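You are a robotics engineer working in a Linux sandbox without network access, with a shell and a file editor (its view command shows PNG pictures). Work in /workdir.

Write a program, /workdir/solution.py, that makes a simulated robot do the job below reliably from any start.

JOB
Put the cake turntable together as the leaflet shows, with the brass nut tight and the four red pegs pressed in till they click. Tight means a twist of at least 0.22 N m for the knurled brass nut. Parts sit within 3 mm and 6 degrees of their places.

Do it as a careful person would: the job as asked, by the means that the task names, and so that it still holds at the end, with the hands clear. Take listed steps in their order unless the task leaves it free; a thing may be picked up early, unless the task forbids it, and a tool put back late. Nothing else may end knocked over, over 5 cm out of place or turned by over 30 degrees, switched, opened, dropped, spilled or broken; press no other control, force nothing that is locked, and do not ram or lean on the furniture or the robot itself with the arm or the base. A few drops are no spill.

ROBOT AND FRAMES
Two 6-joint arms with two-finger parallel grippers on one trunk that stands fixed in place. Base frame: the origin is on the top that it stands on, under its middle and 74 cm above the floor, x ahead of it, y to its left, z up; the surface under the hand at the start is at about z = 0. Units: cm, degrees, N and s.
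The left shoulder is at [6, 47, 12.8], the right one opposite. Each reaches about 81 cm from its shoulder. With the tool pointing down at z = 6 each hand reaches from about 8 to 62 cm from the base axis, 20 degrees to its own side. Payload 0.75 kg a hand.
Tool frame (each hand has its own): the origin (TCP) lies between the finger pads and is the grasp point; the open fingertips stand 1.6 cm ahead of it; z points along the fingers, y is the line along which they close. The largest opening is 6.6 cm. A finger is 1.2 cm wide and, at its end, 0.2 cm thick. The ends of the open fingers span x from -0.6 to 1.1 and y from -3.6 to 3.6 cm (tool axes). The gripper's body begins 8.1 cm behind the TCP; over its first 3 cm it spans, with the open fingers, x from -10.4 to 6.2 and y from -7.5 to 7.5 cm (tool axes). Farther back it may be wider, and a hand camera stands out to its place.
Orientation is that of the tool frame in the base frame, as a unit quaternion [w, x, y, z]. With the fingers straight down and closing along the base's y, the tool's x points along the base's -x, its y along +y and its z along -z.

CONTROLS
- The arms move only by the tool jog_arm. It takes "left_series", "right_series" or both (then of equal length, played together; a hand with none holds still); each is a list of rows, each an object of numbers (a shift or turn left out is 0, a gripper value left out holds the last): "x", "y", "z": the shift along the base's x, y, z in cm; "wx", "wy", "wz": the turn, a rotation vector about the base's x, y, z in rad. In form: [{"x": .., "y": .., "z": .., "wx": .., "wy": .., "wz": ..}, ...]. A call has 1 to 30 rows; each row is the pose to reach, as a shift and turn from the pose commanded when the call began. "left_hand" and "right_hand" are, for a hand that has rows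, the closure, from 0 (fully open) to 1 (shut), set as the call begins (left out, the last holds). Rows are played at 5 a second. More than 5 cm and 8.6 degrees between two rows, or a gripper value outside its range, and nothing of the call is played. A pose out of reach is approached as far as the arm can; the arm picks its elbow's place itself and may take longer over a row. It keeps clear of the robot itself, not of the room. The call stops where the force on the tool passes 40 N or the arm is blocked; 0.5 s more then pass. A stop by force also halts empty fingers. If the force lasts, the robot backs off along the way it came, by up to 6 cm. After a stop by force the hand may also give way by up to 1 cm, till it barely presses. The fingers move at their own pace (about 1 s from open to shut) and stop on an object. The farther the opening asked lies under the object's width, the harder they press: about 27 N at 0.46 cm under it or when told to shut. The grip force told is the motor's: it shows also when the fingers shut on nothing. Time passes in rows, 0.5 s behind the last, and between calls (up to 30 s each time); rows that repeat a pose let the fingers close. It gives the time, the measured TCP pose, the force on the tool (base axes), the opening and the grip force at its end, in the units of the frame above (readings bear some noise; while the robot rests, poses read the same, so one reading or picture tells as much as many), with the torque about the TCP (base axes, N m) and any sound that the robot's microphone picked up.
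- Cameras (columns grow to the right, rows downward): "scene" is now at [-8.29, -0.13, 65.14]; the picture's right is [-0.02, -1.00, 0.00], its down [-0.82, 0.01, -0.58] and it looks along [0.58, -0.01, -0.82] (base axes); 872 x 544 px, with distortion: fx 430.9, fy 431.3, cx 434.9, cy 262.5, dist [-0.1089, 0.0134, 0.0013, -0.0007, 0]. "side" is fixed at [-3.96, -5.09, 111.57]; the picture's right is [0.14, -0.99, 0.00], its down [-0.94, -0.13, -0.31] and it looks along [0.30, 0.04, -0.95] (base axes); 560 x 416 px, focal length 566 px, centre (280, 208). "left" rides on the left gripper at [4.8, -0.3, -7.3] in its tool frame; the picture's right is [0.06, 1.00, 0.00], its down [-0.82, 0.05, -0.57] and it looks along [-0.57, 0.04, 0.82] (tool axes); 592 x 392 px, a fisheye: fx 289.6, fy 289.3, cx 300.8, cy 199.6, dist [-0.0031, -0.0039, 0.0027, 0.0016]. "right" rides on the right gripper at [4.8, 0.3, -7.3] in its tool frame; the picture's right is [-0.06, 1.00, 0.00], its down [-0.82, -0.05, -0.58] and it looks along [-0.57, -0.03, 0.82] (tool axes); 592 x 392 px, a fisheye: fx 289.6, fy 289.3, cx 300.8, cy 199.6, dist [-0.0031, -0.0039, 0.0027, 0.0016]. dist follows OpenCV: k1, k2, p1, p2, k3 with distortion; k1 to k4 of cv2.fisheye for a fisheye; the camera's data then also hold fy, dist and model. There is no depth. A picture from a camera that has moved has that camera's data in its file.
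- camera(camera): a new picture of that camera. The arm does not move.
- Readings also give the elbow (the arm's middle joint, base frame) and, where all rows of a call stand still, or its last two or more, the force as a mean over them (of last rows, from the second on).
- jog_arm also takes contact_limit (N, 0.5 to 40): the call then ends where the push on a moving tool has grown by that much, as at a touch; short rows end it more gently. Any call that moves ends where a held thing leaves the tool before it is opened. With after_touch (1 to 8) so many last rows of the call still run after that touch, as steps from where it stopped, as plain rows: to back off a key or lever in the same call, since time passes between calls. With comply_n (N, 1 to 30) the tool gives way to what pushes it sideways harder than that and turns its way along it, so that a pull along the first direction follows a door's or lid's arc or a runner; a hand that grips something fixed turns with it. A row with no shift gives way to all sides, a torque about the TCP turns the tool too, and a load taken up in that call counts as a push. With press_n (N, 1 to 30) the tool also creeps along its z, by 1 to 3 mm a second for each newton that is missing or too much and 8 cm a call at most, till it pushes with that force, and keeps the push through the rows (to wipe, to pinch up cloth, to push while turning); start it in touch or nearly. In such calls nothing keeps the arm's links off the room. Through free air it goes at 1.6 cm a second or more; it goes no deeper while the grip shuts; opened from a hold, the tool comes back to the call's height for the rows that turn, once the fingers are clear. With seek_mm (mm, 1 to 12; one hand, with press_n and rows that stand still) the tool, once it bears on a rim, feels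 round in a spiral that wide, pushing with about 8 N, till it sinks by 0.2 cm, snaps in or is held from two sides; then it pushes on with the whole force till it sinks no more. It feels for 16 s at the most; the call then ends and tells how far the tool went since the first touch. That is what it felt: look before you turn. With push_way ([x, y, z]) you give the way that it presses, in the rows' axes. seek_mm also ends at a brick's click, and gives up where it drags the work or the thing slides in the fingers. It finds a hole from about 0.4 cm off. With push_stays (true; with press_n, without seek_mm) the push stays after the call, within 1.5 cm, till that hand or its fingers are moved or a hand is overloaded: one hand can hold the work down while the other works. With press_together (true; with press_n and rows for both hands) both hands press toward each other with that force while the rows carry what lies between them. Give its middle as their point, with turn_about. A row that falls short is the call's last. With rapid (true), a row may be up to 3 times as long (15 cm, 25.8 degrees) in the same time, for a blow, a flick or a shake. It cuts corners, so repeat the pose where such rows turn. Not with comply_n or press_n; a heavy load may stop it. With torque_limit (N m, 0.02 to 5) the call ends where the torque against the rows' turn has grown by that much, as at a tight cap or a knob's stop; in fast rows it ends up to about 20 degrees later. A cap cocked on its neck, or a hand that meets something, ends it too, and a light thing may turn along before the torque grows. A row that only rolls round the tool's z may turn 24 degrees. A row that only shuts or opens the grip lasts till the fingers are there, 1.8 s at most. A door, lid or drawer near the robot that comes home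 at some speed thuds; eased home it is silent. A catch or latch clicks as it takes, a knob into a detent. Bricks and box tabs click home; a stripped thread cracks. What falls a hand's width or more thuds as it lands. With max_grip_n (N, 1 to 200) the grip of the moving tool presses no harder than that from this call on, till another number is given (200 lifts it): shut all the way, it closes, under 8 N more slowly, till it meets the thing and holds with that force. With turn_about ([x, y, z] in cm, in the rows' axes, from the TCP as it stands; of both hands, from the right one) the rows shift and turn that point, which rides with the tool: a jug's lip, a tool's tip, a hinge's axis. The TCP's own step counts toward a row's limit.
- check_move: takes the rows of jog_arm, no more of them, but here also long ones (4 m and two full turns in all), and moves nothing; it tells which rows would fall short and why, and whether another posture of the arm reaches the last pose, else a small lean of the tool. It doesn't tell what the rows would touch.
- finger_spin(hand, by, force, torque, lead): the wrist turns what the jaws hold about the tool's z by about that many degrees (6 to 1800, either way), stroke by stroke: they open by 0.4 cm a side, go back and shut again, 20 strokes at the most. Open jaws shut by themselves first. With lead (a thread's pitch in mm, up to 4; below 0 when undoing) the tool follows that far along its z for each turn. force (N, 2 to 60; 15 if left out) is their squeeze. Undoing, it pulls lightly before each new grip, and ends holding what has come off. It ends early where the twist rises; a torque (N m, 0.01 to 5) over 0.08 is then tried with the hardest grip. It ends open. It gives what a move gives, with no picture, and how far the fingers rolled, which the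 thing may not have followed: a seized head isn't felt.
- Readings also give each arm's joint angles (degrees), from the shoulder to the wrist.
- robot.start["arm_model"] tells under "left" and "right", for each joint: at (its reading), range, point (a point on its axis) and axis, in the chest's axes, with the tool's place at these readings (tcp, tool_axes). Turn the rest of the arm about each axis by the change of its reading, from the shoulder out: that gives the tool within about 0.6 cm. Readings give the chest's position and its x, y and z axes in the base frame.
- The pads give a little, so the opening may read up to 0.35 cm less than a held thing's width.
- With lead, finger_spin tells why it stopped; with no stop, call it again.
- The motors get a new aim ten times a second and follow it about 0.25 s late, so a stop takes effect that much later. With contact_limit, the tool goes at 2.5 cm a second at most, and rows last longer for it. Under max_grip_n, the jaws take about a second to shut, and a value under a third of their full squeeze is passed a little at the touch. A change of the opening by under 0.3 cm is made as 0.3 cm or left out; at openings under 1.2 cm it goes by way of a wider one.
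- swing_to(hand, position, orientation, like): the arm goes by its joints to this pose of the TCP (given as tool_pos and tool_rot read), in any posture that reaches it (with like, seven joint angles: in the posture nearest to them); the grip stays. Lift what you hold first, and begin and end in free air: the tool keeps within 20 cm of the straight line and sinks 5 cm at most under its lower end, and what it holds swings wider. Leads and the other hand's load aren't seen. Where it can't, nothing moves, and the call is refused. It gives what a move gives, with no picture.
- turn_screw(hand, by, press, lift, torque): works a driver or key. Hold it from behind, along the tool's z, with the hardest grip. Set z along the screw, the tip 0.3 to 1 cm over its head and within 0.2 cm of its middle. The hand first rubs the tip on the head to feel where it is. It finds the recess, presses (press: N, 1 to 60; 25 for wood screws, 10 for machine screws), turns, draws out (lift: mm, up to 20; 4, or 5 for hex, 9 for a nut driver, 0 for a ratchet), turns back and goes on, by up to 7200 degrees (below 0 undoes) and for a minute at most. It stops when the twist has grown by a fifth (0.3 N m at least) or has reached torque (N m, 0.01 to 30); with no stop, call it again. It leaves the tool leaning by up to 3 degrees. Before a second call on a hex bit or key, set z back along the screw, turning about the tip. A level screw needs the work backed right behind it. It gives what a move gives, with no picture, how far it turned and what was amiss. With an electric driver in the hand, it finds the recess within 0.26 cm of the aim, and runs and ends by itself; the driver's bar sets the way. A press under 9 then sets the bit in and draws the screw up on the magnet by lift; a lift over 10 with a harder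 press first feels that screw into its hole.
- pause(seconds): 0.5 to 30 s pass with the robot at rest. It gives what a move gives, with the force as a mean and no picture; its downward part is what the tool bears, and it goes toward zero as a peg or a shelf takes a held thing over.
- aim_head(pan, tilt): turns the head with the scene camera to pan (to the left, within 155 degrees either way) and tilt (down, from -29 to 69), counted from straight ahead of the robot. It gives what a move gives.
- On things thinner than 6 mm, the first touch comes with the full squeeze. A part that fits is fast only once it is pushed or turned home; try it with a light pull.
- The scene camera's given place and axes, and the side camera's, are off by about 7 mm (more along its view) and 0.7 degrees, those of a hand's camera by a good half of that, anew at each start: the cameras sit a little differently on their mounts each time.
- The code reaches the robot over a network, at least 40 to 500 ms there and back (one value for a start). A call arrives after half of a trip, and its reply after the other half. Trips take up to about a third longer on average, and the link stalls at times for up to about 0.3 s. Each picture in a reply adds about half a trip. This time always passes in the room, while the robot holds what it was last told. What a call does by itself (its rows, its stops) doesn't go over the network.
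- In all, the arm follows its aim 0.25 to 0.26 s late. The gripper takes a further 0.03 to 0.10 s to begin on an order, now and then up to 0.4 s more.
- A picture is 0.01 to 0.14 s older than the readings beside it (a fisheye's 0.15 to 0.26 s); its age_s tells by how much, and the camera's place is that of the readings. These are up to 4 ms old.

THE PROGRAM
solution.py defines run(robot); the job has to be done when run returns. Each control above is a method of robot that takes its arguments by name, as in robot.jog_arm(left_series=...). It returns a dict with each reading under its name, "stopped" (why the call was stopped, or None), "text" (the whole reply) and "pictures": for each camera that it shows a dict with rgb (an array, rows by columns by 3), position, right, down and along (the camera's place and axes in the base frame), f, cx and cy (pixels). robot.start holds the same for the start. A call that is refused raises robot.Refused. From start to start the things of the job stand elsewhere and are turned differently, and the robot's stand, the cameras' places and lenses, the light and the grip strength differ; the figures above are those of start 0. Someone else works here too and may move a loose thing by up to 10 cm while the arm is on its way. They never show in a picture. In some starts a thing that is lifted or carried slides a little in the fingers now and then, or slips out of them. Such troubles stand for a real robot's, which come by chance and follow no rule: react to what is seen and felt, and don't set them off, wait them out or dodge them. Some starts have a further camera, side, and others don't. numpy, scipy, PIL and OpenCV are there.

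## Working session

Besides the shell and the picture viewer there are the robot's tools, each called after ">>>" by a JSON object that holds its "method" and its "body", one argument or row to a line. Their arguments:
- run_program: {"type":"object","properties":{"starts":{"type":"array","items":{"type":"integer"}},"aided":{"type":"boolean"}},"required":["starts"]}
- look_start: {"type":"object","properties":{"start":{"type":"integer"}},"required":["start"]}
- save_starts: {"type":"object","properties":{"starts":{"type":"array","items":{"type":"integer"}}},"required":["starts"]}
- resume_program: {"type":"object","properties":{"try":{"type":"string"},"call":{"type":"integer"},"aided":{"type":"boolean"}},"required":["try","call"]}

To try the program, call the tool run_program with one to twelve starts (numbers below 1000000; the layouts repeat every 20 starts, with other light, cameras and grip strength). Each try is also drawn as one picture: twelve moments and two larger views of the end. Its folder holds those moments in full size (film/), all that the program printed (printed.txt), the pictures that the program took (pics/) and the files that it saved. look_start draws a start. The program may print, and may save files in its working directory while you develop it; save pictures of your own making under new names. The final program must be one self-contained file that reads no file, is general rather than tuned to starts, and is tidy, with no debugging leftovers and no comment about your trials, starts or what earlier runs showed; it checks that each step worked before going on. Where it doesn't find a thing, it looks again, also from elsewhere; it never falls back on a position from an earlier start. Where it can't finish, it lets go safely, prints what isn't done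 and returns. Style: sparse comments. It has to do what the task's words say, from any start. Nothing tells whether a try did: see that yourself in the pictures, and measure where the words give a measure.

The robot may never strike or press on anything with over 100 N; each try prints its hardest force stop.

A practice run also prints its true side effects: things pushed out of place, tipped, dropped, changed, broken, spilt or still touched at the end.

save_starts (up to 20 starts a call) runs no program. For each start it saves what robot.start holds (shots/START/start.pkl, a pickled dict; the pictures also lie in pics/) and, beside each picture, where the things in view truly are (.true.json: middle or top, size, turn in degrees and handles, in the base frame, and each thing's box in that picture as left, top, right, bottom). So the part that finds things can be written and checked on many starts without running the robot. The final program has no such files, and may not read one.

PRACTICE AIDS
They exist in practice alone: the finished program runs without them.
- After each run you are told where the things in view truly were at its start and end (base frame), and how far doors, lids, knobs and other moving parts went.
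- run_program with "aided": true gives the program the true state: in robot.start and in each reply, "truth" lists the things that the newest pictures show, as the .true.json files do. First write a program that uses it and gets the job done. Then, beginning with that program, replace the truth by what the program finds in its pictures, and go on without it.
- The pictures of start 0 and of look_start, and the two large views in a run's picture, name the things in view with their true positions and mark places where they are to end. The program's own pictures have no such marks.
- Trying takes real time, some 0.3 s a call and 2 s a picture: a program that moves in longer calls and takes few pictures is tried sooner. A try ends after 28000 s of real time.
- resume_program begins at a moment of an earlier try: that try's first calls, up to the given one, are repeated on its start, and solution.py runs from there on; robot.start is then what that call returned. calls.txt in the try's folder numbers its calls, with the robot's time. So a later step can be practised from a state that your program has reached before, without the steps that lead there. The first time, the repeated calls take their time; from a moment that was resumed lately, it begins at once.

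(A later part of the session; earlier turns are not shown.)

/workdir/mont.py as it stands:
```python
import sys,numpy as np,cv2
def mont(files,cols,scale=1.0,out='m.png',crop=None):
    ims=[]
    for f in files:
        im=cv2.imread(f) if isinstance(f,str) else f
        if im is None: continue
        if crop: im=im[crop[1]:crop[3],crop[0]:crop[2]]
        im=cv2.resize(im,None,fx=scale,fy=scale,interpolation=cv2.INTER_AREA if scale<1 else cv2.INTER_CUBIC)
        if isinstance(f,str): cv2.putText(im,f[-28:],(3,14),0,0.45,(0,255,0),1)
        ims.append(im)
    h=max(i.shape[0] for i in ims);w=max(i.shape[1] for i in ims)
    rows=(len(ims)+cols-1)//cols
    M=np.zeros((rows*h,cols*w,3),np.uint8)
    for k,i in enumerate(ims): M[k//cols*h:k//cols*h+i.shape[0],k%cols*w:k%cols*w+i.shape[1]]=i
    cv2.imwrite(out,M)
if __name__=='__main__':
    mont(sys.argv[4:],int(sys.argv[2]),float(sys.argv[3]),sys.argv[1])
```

>>> {"method": "run_program", "body": {
  "starts": [5],
  "aided": true
}}

```text
start 5: the program ran to its end; ended at 350 s after 218 calls; force stops 0; side effects: none; picture: runs/005_start5/film.png
truly, at the start (base frame, cm): turntable base middle [42.2, 3.0, 5.7], turned -90.0 degrees; roller middle [25.0, -4.0, 3.5], turned 0.0 degrees; roller middle [25.0, -8.7, 3.5], turned 0.0 degrees; roller middle [25.0, -13.4, 3.5], turned 0.0 degrees; roller middle [25.0, -18.1, 3.5], turned 0.0 degrees; roller middle [25.0, -22.8, 3.5], turned 0.0 degrees; roller middle [25.0, -27.5, 3.5], turned 0.0 degrees; roller middle [25.0, -32.2, 3.5], turned 0.0 degrees; roller middle [25.0, -36.9, 3.5], turned 0.0 degrees; roller cover middle [42.4, -27.0, 2.1], turned -80.0 degrees; steel spindle middle [24.2, 17.8, 3.7], turned -90.0 degrees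; turntable platter middle [41.4, 33.0, 2.7], turned -90.0 degrees; knurled brass nut middle [25.4, 8.5, 2.0], turned -90.0 degrees; stop peg middle [24.2, 36.2, 3.4], turned -90.0 degrees; stop peg middle [24.2, 31.6, 3.4], turned -90.0 degrees; stop peg middle [24.2, 27.0, 3.4], turned -90.0 degrees
truly, at the end (base frame, cm): turntable base middle [42.0, 3.2, 5.7], turned -90.0 degrees; roller middle [49.3, 3.2, 7.1], turned 0.0 degrees; roller middle [47.1, 8.4, 7.1], turned 45.0 degrees; roller middle [42.0, 10.5, 7.1], turned 90.0 degrees; roller middle [36.9, 8.2, 7.1], turned -45.0 degrees; roller middle [47.3, -2.0, 7.1], turned -45.0 degrees; roller middle [34.7, 3.1, 7.1], turned 0.0 degrees; roller middle [42.1, -4.1, 7.1], turned -90.0 degrees; roller middle [36.9, -2.1, 7.1], turned 45.0 degrees; roller cover middle [42.4, -27.0, 2.1], turned -80.0 degrees; steel spindle middle [24.2, 17.8, 3.7], turned -90.0 degrees; turntable platter middle [41.4, 33.0, 2.7], turned -90.0 degrees; knurled brass nut middle [25.4, 8.5, 2.0], turned -90.0 degrees; stop peg middle [24.2, 36.2, 3.4], turned -90.0 degrees; stop peg middle [24.2, 31.6, 3.4], turned -90.0 degrees; stop peg middle [24.2, 27.0, 3.4], turned -90.0 degrees
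-0.3] 339 0.98 [ 0.  -0.1 -0.2  2.5 -0.5 -0.4]
[173 277s] miss [ 0.11  0.18  0.13 -0.1  -0.02 -0.04]
[174 277s] right rack [ 25.22 -19.94   3.8 ] rv[ 0.  -0.  -0.2] 337 0.96 [ 0.  -0.1 -0.2  2.5 -0.5 -0.4]
[175 278s] miss [-0.01  0.02 -0.05  0.2  -0.    0.33]
[176 278s] right rack [ 25.22 -19.94   3.81] rv[-0.   0.  -0.2] 323 0.95 [ 0.  -0.1 -0.2  2.5 -0.5 -0.5]
[176 278s] roller [-0.   -0.01 -0.    0.    0.    0.11] 48 0.98
[178 283s] width 1.3 1.3 [0.03 0.   0.69]
[180 287s] held [0.15 0.01 0.54] rv[ 0.3 -0.3 88.9] 61 0.89
[180 287s] right base [41.8   3.94  7.4 ] rv[0.  0.  0.1] 109 0.85 [ 0.  -0.  -0.2  2.3 -0.6 -0.4]
[180 287s] to go [ 0.26  0.16 -1.53]
[187 297s] False [ 0.02 -0.04  0.31]
[188 297s] held [0.13 0.01 0.57] rv[ 0.1 -0.1 89.4] 61 0.89
[188 297s] right base [41.86  3.95  7.41] rv[0.  0.1 0. ] 85 0.85 [-0.   0.  -0.3  2.1 -0.7 -0.4]
[188 297s] to go [ 0.02 -0.05  0.36]
[194 306s] False [ 0.12 -0.05  0.01]
[195 308s] down [-0.11 -0.05 -0.61] [-1.9 -2.1  5.7]
[198 312s] right base [41.77  3.96  7.37] rv[-0.  -0.2  0.3] 134 0.84 [ 0.  -0.  -0.3  2.3 -0.6 -0.6]
[198 312s] seated [-0.11  0.02  0.17 -0.06 -0.    0.18] 52 0.92 [([42.1, -4.1, 7.1], -90.0, 0)]
[198 312s] ===== roller5
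[198 312s] right []
[200 317s] right rack [ 25.27 -19.93   3.8 ] rv[-0.  -0.  -0.1] 382 0.96 [ 0.   0.  -0.3  2.6 -0.5 -0.6]
[201 320s] miss [-0.01  0.12  0.16  0.03 -0.17 -0.22]
[202 320s] right rack [ 25.34 -19.88   3.8 ] rv[-0.  -0.  -0.2] 364 0.95 [ 0.   0.  -0.3  2.6 -0.5 -0.6]
[203 322s] miss [ 0.07 -0.1  -0.22  0.08  0.19  0.15]
[205 323s] right rack [ 25.3 -19.9   3.8] rv[ 0.   0.  -0.2] 354 0.94 [ 0.   0.  -0.3  2.6 -0.5 -0.6]
[205 323s] roller [ 0.   -0.06  0.03  0.   -0.01  0.14] 48 0.96
[207 328s] width 1.3 1.3 [0.07 0.   0.49]
[209 332s] held [ 0.11 -0.01  0.46] rv[ 0.4 -0.4 90.2] 59 0.98
[209 332s] right base [41.8   3.97  7.4 ] rv[0.  0.  0.3] 123 0.76 [ 0.  -0.1 -0.3  2.5 -0.4 -0.5]
[209 332s] to go [-0.02  0.18 -1.56]
[211 335s] True [-0.01  0.01  0.19]
[212 335s] held [ 0.1  -0.01  0.47] rv[ 0.4 -0.4 90.4] 59 0.92
[212 335s] right base [41.79  3.98  7.41] rv[0.  0.  0.3] 106 0.79 [ 0.  -0.1 -0.2  2.4 -0.4 -0.5]
[212 335s] to go [-0.1  -0.09  0.21]
[212 335s] True [-0.03  0.02  0.24]
[213 338s] down [ 0.04  0.15 -0.17] [ 8.1 10.   3.8]
[216 342s] right base [41.8   3.96  7.38] rv[-0.  -0.1  0.3] 152 0.84 [-0.  -0.1 -0.2  2.5 -0.4 -0.5]
[216 342s] seated [ 0.08 -0.09  0.15  0.42 -0.41 -0.44] 52 1.0 [([36.9, -2.1, 7.1], 45.0, 0)]
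[218 350s] ===== cover
```

```bash
cd /workdir && head -90 runs/005_start5/printed.txt | cut -c1-170
```

```text
[4 8s] True [ 0.03 -0.2   0.6 ] rv[-0.2  0.1 -0.3]
[5 8s] True [-0.07 -0.16  0.2 ] rv[-0.1 -0.2  0.3]
[6 8s] scene base [43.23  3.8   6.32] rv[ 0.3  0.2 -0.1] 380 0.97
[6 8s] scene rack [ 25.66 -19.57   3.09] rv[ 0.5 -0.3  0. ] 306 0.93
[6 8s] scene stand [25.07 27.8   2.32] rv[-0.  -0.2 -0.2] 319 0.99
[6 8s] scene cover [ 43.19 -26.1    0.61] rv[0.5 0.3 9.9] 270 0.99
[6 8s] scene nut [25.9   9.25  2.47] rv[ 0. -0. -0.] 98 0.99
[6 8s] scene platter [42.08 33.65  3.41] rv[ 0.2  0.  -0.1] 186 0.89
[8 15s] left base [42.45  2.99  7.39] rv[ 0.   0.  -0.1] 239 0.95 [ 0.   0.1 -0.1  0.6 -0.4  0.2]
[9 18s] miss [-0.05 -0.06  0.19 -0.38 -0.25 -0.01]
[10 18s] left base [42.48  3.01  7.42] rv[-0.   0.1 -0.1] 225 0.99 [-0.   0.1 -0.1  0.6 -0.4  0.3]
[11 20s] miss [ 0.02 -0.08 -0.1   0.08  0.22 -0.08]
[12 20s] left base [42.45  3.    7.42] rv[-0.   0.  -0.1] 205 0.98 [-0.   0.1 -0.1  0.6 -0.4  0.3]
[13 23s] drag [-4.25  1.25  0.  ] 2.77
   # 14 jog_arm stopped in row 6 (left hand): the held thing left the tool; the commanded pose is now the measured one ['stopped in row 6 (left hand): the held thing left
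[14 25s] [ 0.2  0.2 -0.1] [-0.63  0.23 -0.16  0.1   0.18 -0.34]
[18 30s] left base [42.43  3.07  7.41] rv[ 0.   0.1 -0.1] 283 0.98 [-0.   0.1 -0.1  0.7 -0.5  0.3]
[20 32s] left base [42.46  3.09  7.38] rv[ 0.  -0.  -0.1] 243 0.95 [-0.   0.1 -0.1  0.7 -0.5  0.3]
[21 34s] miss [ 0.27 -0.03  0.05 -0.32 -0.19  0.17]
[22 34s] left base [42.42  3.06  7.39] rv[ 0.  -0.  -0.1] 226 0.99 [-0.   0.1 -0.1  0.6 -0.5  0.3]
[23 37s] miss [ 0.04  0.09  0.02 -0.22  0.29  0.31]
[24 37s] left base [42.42  3.06  7.43] rv[ 0. -0. -0.] 203 0.98 [-0.   0.1 -0.1  0.6 -0.5  0.3]
[25 39s] drag [-4.25  1.25  0.  ] 2.77
   # 26 jog_arm stopped in row 7 (left hand): the held thing left the tool; the commanded pose is now the measured one ['stopped in row 7 (left hand): the held thing left
[26 42s] [-2.   1.6 -0.3] [-0.47  0.16 -0.07  0.57 -0.19 -0.37]
[30 46s] left base [42.35  3.14  7.4 ] rv[-0.  0.  0.] 283 0.98 [-0.   0.1 -0.1  0.7 -0.5  0.3]
[32 48s] left base [42.37  3.18  7.39] rv[-0.  0.  0.] 244 0.94 [-0.   0.1 -0.1  0.7 -0.5  0.3]
[33 51s] miss [ 0.25  0.15 -0.06  0.04 -0.23  0.11]
[34 51s] left base [42.34  3.14  7.4 ] rv[ 0.  -0.   0.1] 226 0.99 [-0.   0.1 -0.1  0.7 -0.5  0.3]
[35 53s] miss [-0.03 -0.16  0.01  0.15  0.23  0.16]
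[36 53s] left base [42.34  3.14  7.41] rv[ 0.  -0.   0.1] 203 0.98 [-0.   0.1 -0.1  0.7 -0.5  0.3]
[37 56s] drag [-4.25  1.    0.  ] 2.77
   # 38 jog_arm stopped in row 6 (left hand): the held thing left the tool; the commanded pose is now the measured one ['stopped in row 6 (left hand): the held thing left
[38 58s] [-1.1  1.9 -1.4] [-0.63  0.24 -0.06 -0.25 -0.17 -0.17]
[42 62s] left base [42.35  3.15  7.41] rv[-0.   0.1  0.1] 276 0.98 [-0.   0.1 -0.1  0.7 -0.5  0.3]
[42 62s] ===== roller0
[42 62s] left [0, 1, 2]
[44 66s] left rack [ 25.16 -20.46   3.8 ] rv[-0.1 -0.  -0.1] 310 0.79 [-0.   0.2 -0.   0.7 -0.4  0.1]
[45 69s] miss [-0.09 -0.09  0.18 -0.14 -0.21 -0.13]
[46 69s] left rack [ 25.11 -20.46   3.8 ] rv[-0.1 -0.  -0.1] 273 0.78 [-0.   0.2 -0.   0.7 -0.4  0.2]
[47 71s] miss [ 0.21 -0.07 -0.11  0.24  0.01  0.12]
[51 75s] left rack [ 25.09 -20.48   3.8 ] rv[-0.1 -0.  -0.1] 257 0.74 [-0.   0.2  0.   0.7 -0.3  0.2]
[51 75s] roller [-0.    0.04  0.01  0.   -0.04  0.17] 48 0.96
[53 79s] width 1.3 1.3 [0.07 0.   0.52]
[55 83s] held [ 0.17 -0.01  0.45] rv[ 0.1 -0.1 89.4] 60 0.87
[55 83s] left base [42.03  3.25  7.37] rv[ 0.  -0.1  0.7] 185 0.9 [-0.  -0.1  0.2  0.5 -0.2 -0.2]
[55 83s] to go [-0.39 -0.11 -2.45]
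[58 88s] True [ 0.01 -0.04 -0.2 ]
[59 88s] held [ 0.15 -0.02  0.47] rv[ 0.1 -0.1 89.8] 60 0.92
[59 88s] left base [42.06  3.21  7.41] rv[ 0.  -0.1  0.8] 101 0.83 [-0.  -0.1  0.2  0.4 -0.2 -0.2]
[59 88s] to go [ 0.17 -0.03 -0.16]
[61 91s] True [ 0.04  0.04 -0.2 ]
[62 94s] down [ 0.02 -0.12 -0.17] [ 19.5 -14.6   2.4]
[65 98s] left base [42.04  3.21  7.4 ] rv[ 0.  -0.   0.7] 172 0.86 [-0.  -0.1  0.2  0.4 -0.2 -0.2]
[65 98s] seated [-0.1   0.11  0.16  0.   -0.21 -0.03] 48 1.0 [([49.3, 3.2, 7.1], 0.0, 0)]
[65 98s] ===== roller1
[65 98s] left [1, 2]
[67 102s] left rack [ 25.05 -20.36   3.82] rv[0.  0.  0.2] 290 0.83 [-0.   0.1  0.2  0.4 -0.2 -0.2]
[68 105s] miss [-0.14 -0.12 -0.33  0.34  0.03  0.23]
[69 105s] left rack [ 25.13 -20.38   3.8 ] rv[0.  0.1 0.4] 262 0.8 [-0.   0.1  0.2  0.5 -0.3 -0.3]
[70 108s] miss [ 0.08 -0.03 -0.01  0.21 -0.09 -0.46]
[71 108s] left rack [ 25.15 -20.39   3.8 ] rv[0.  0.  0.4] 260 0.79 [-0.   0.1  0.2  0.6 -0.3 -0.3]
[71 108s] roller [ 0.    0.01 -0.   -0.    0.01  0.14] 48 0.96
[73 112s] width 1.3 1.3 [-0.01  0.    0.72]
[75 116s] held [-0.11  0.    0.52] rv[ 0.  -0.  89.3] 52 0.94
[75 116s] left base [42.2   3.23  7.37] rv[-0.   0.   0.8] 137 0.9 [-0.  -0.   0.1  0.6 -0.3 -0.3]
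[75 116s] to go [-0.03 -0.01 -2.48]
[82 127s] True [ 0.   -0.    0.01]
[83 127s] held [-0.11  0.    0.54] rv[ 0.1 -0.1 89.2] 53 0.87
[83 127s] left base [42.24  3.19  7.39] rv[0.  0.1 0.7] 106 0.8 [-0.  -0.   0.   0.7 -0.3 -0.4]
[83 127s] to go [ 0.08 -0.06 -0.01]
[83 127s] True [ 0.   -0.04  0.01]
[84 130s] down [ 0.07 -0.05 -0.38] [ 11.9 -11.4   1.1]
[87 134s] left base [42.26  3.2   7.39] rv[-0.   0.1  0.7] 157 0.82 [-0.  -0.   0.   0.7 -0.3 -0.4]
[87 134s] seated [-0.08  0.06  0.08  0.23 -0.22  0.29] 52 1.0 [([47.1, 8.4, 7.1], 45.0, 0)]
[87 134s] ===== roller2
[87 134s] left [2]
[89 138s] left rack [ 25.23 -20.39   3.81] rv[-0.  -0.   0.5] 241 0.82 [-0.   0.1  0.1  0.7 -0.3 -0.4]
[90 140s] miss [ 0.13  0.01  0.03  0.12 -0.    0.33]
[91 140s] left rack [ 25.21 -20.42   3.82] rv[0.  0.  0.5] 230 0.79 [-0.   0.2  0.1  0.7 -0.3 -0.4]
[92 142s] miss [ 0.01 -0.16  0.14  0.08  0.23 -0.13]
[96 146s] left rack [ 25.19 -20.45   3.81] rv[0.1 0.  0.5] 198 0.82 [-0.   0.2  0.1  0.7 -0.3 -0.4]
[96 146s] roller [-0.    0.03 -0.   -0.    0.05 -0.05] 44 0.93
[98 150s] width 1.3 1.3 [0.1  0.   0.61]
[100 155s] held [0.14 0.01 0.58] rv[-0.2  0.2 89.5] 63 0.83
[100 155s] left base [42.44  3.26  7.38] rv[-0.1  0.1  1. ] 137 0.93 [-0.   0.1 -0.2  1.  -0.3 -0.6]
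[100 155s] to go [-0.09 -0.   -2.44]
[104 162s] True [-0.01  0.02 -0.22]
[105 162s] held [0.14 0.01 0.57] rv[ 0. -0. 89.] 62 0.89
[105 162s] left base [42.54  3.31  7.42] rv[-0.1  0.2  1. ] 108 0.94 [-0.   0.1 -0.2  1.2 -0.3 -0.7]
```

View /workdir/runs/005_start5/film.png

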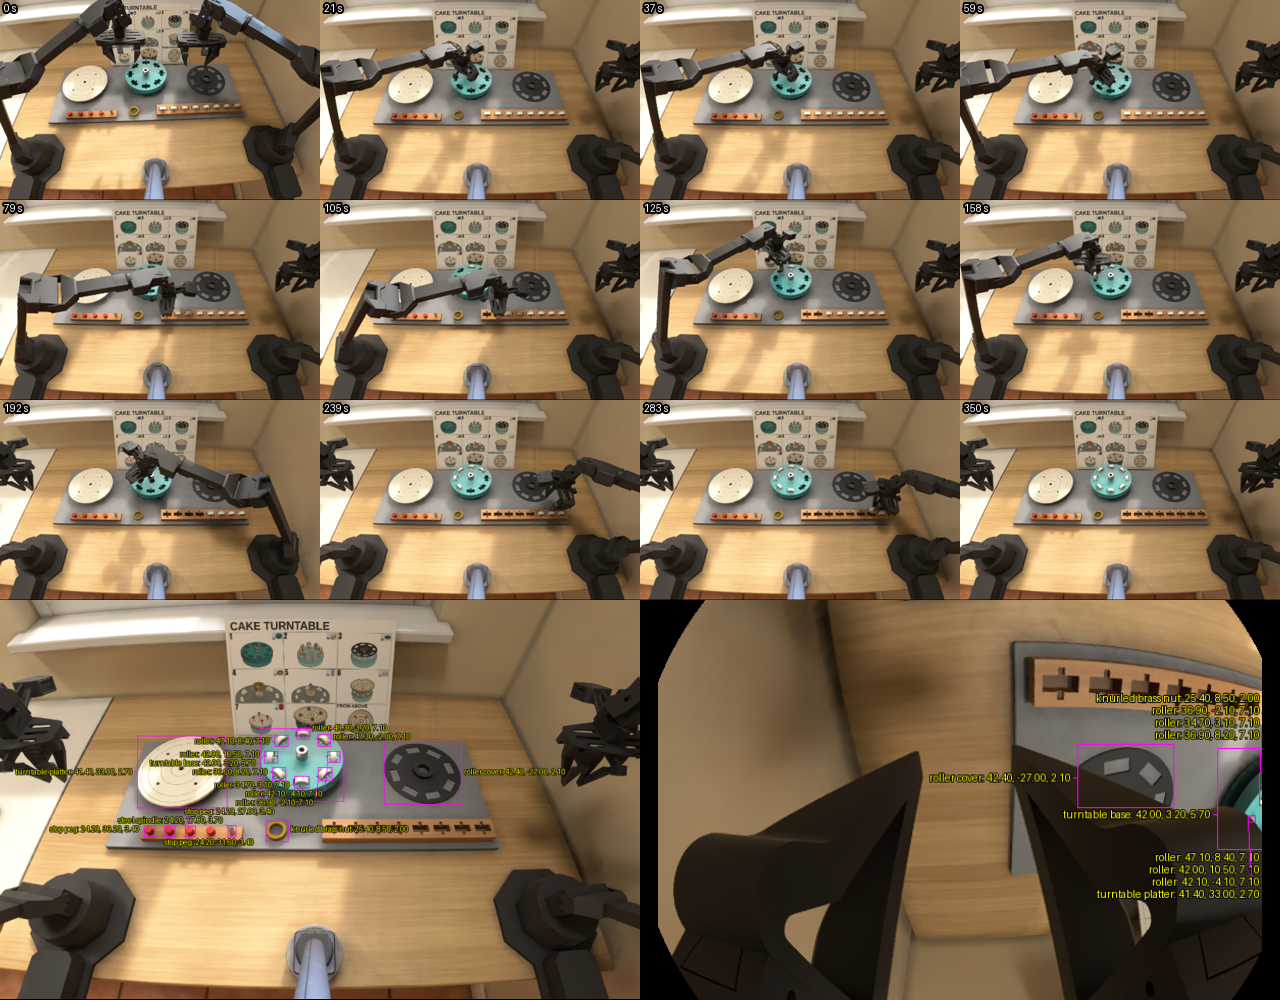

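```bash
cd /workdir/runs/005_start5 && python3 ../../mont.py ../../m1.png 3 0.55 v0051_rack.jpg v0051_inrack.jpg v0059_held.jpg v0059_base.jpg v0065_seated.jpg v0188_base.jpg
```

```text
(no output)
```

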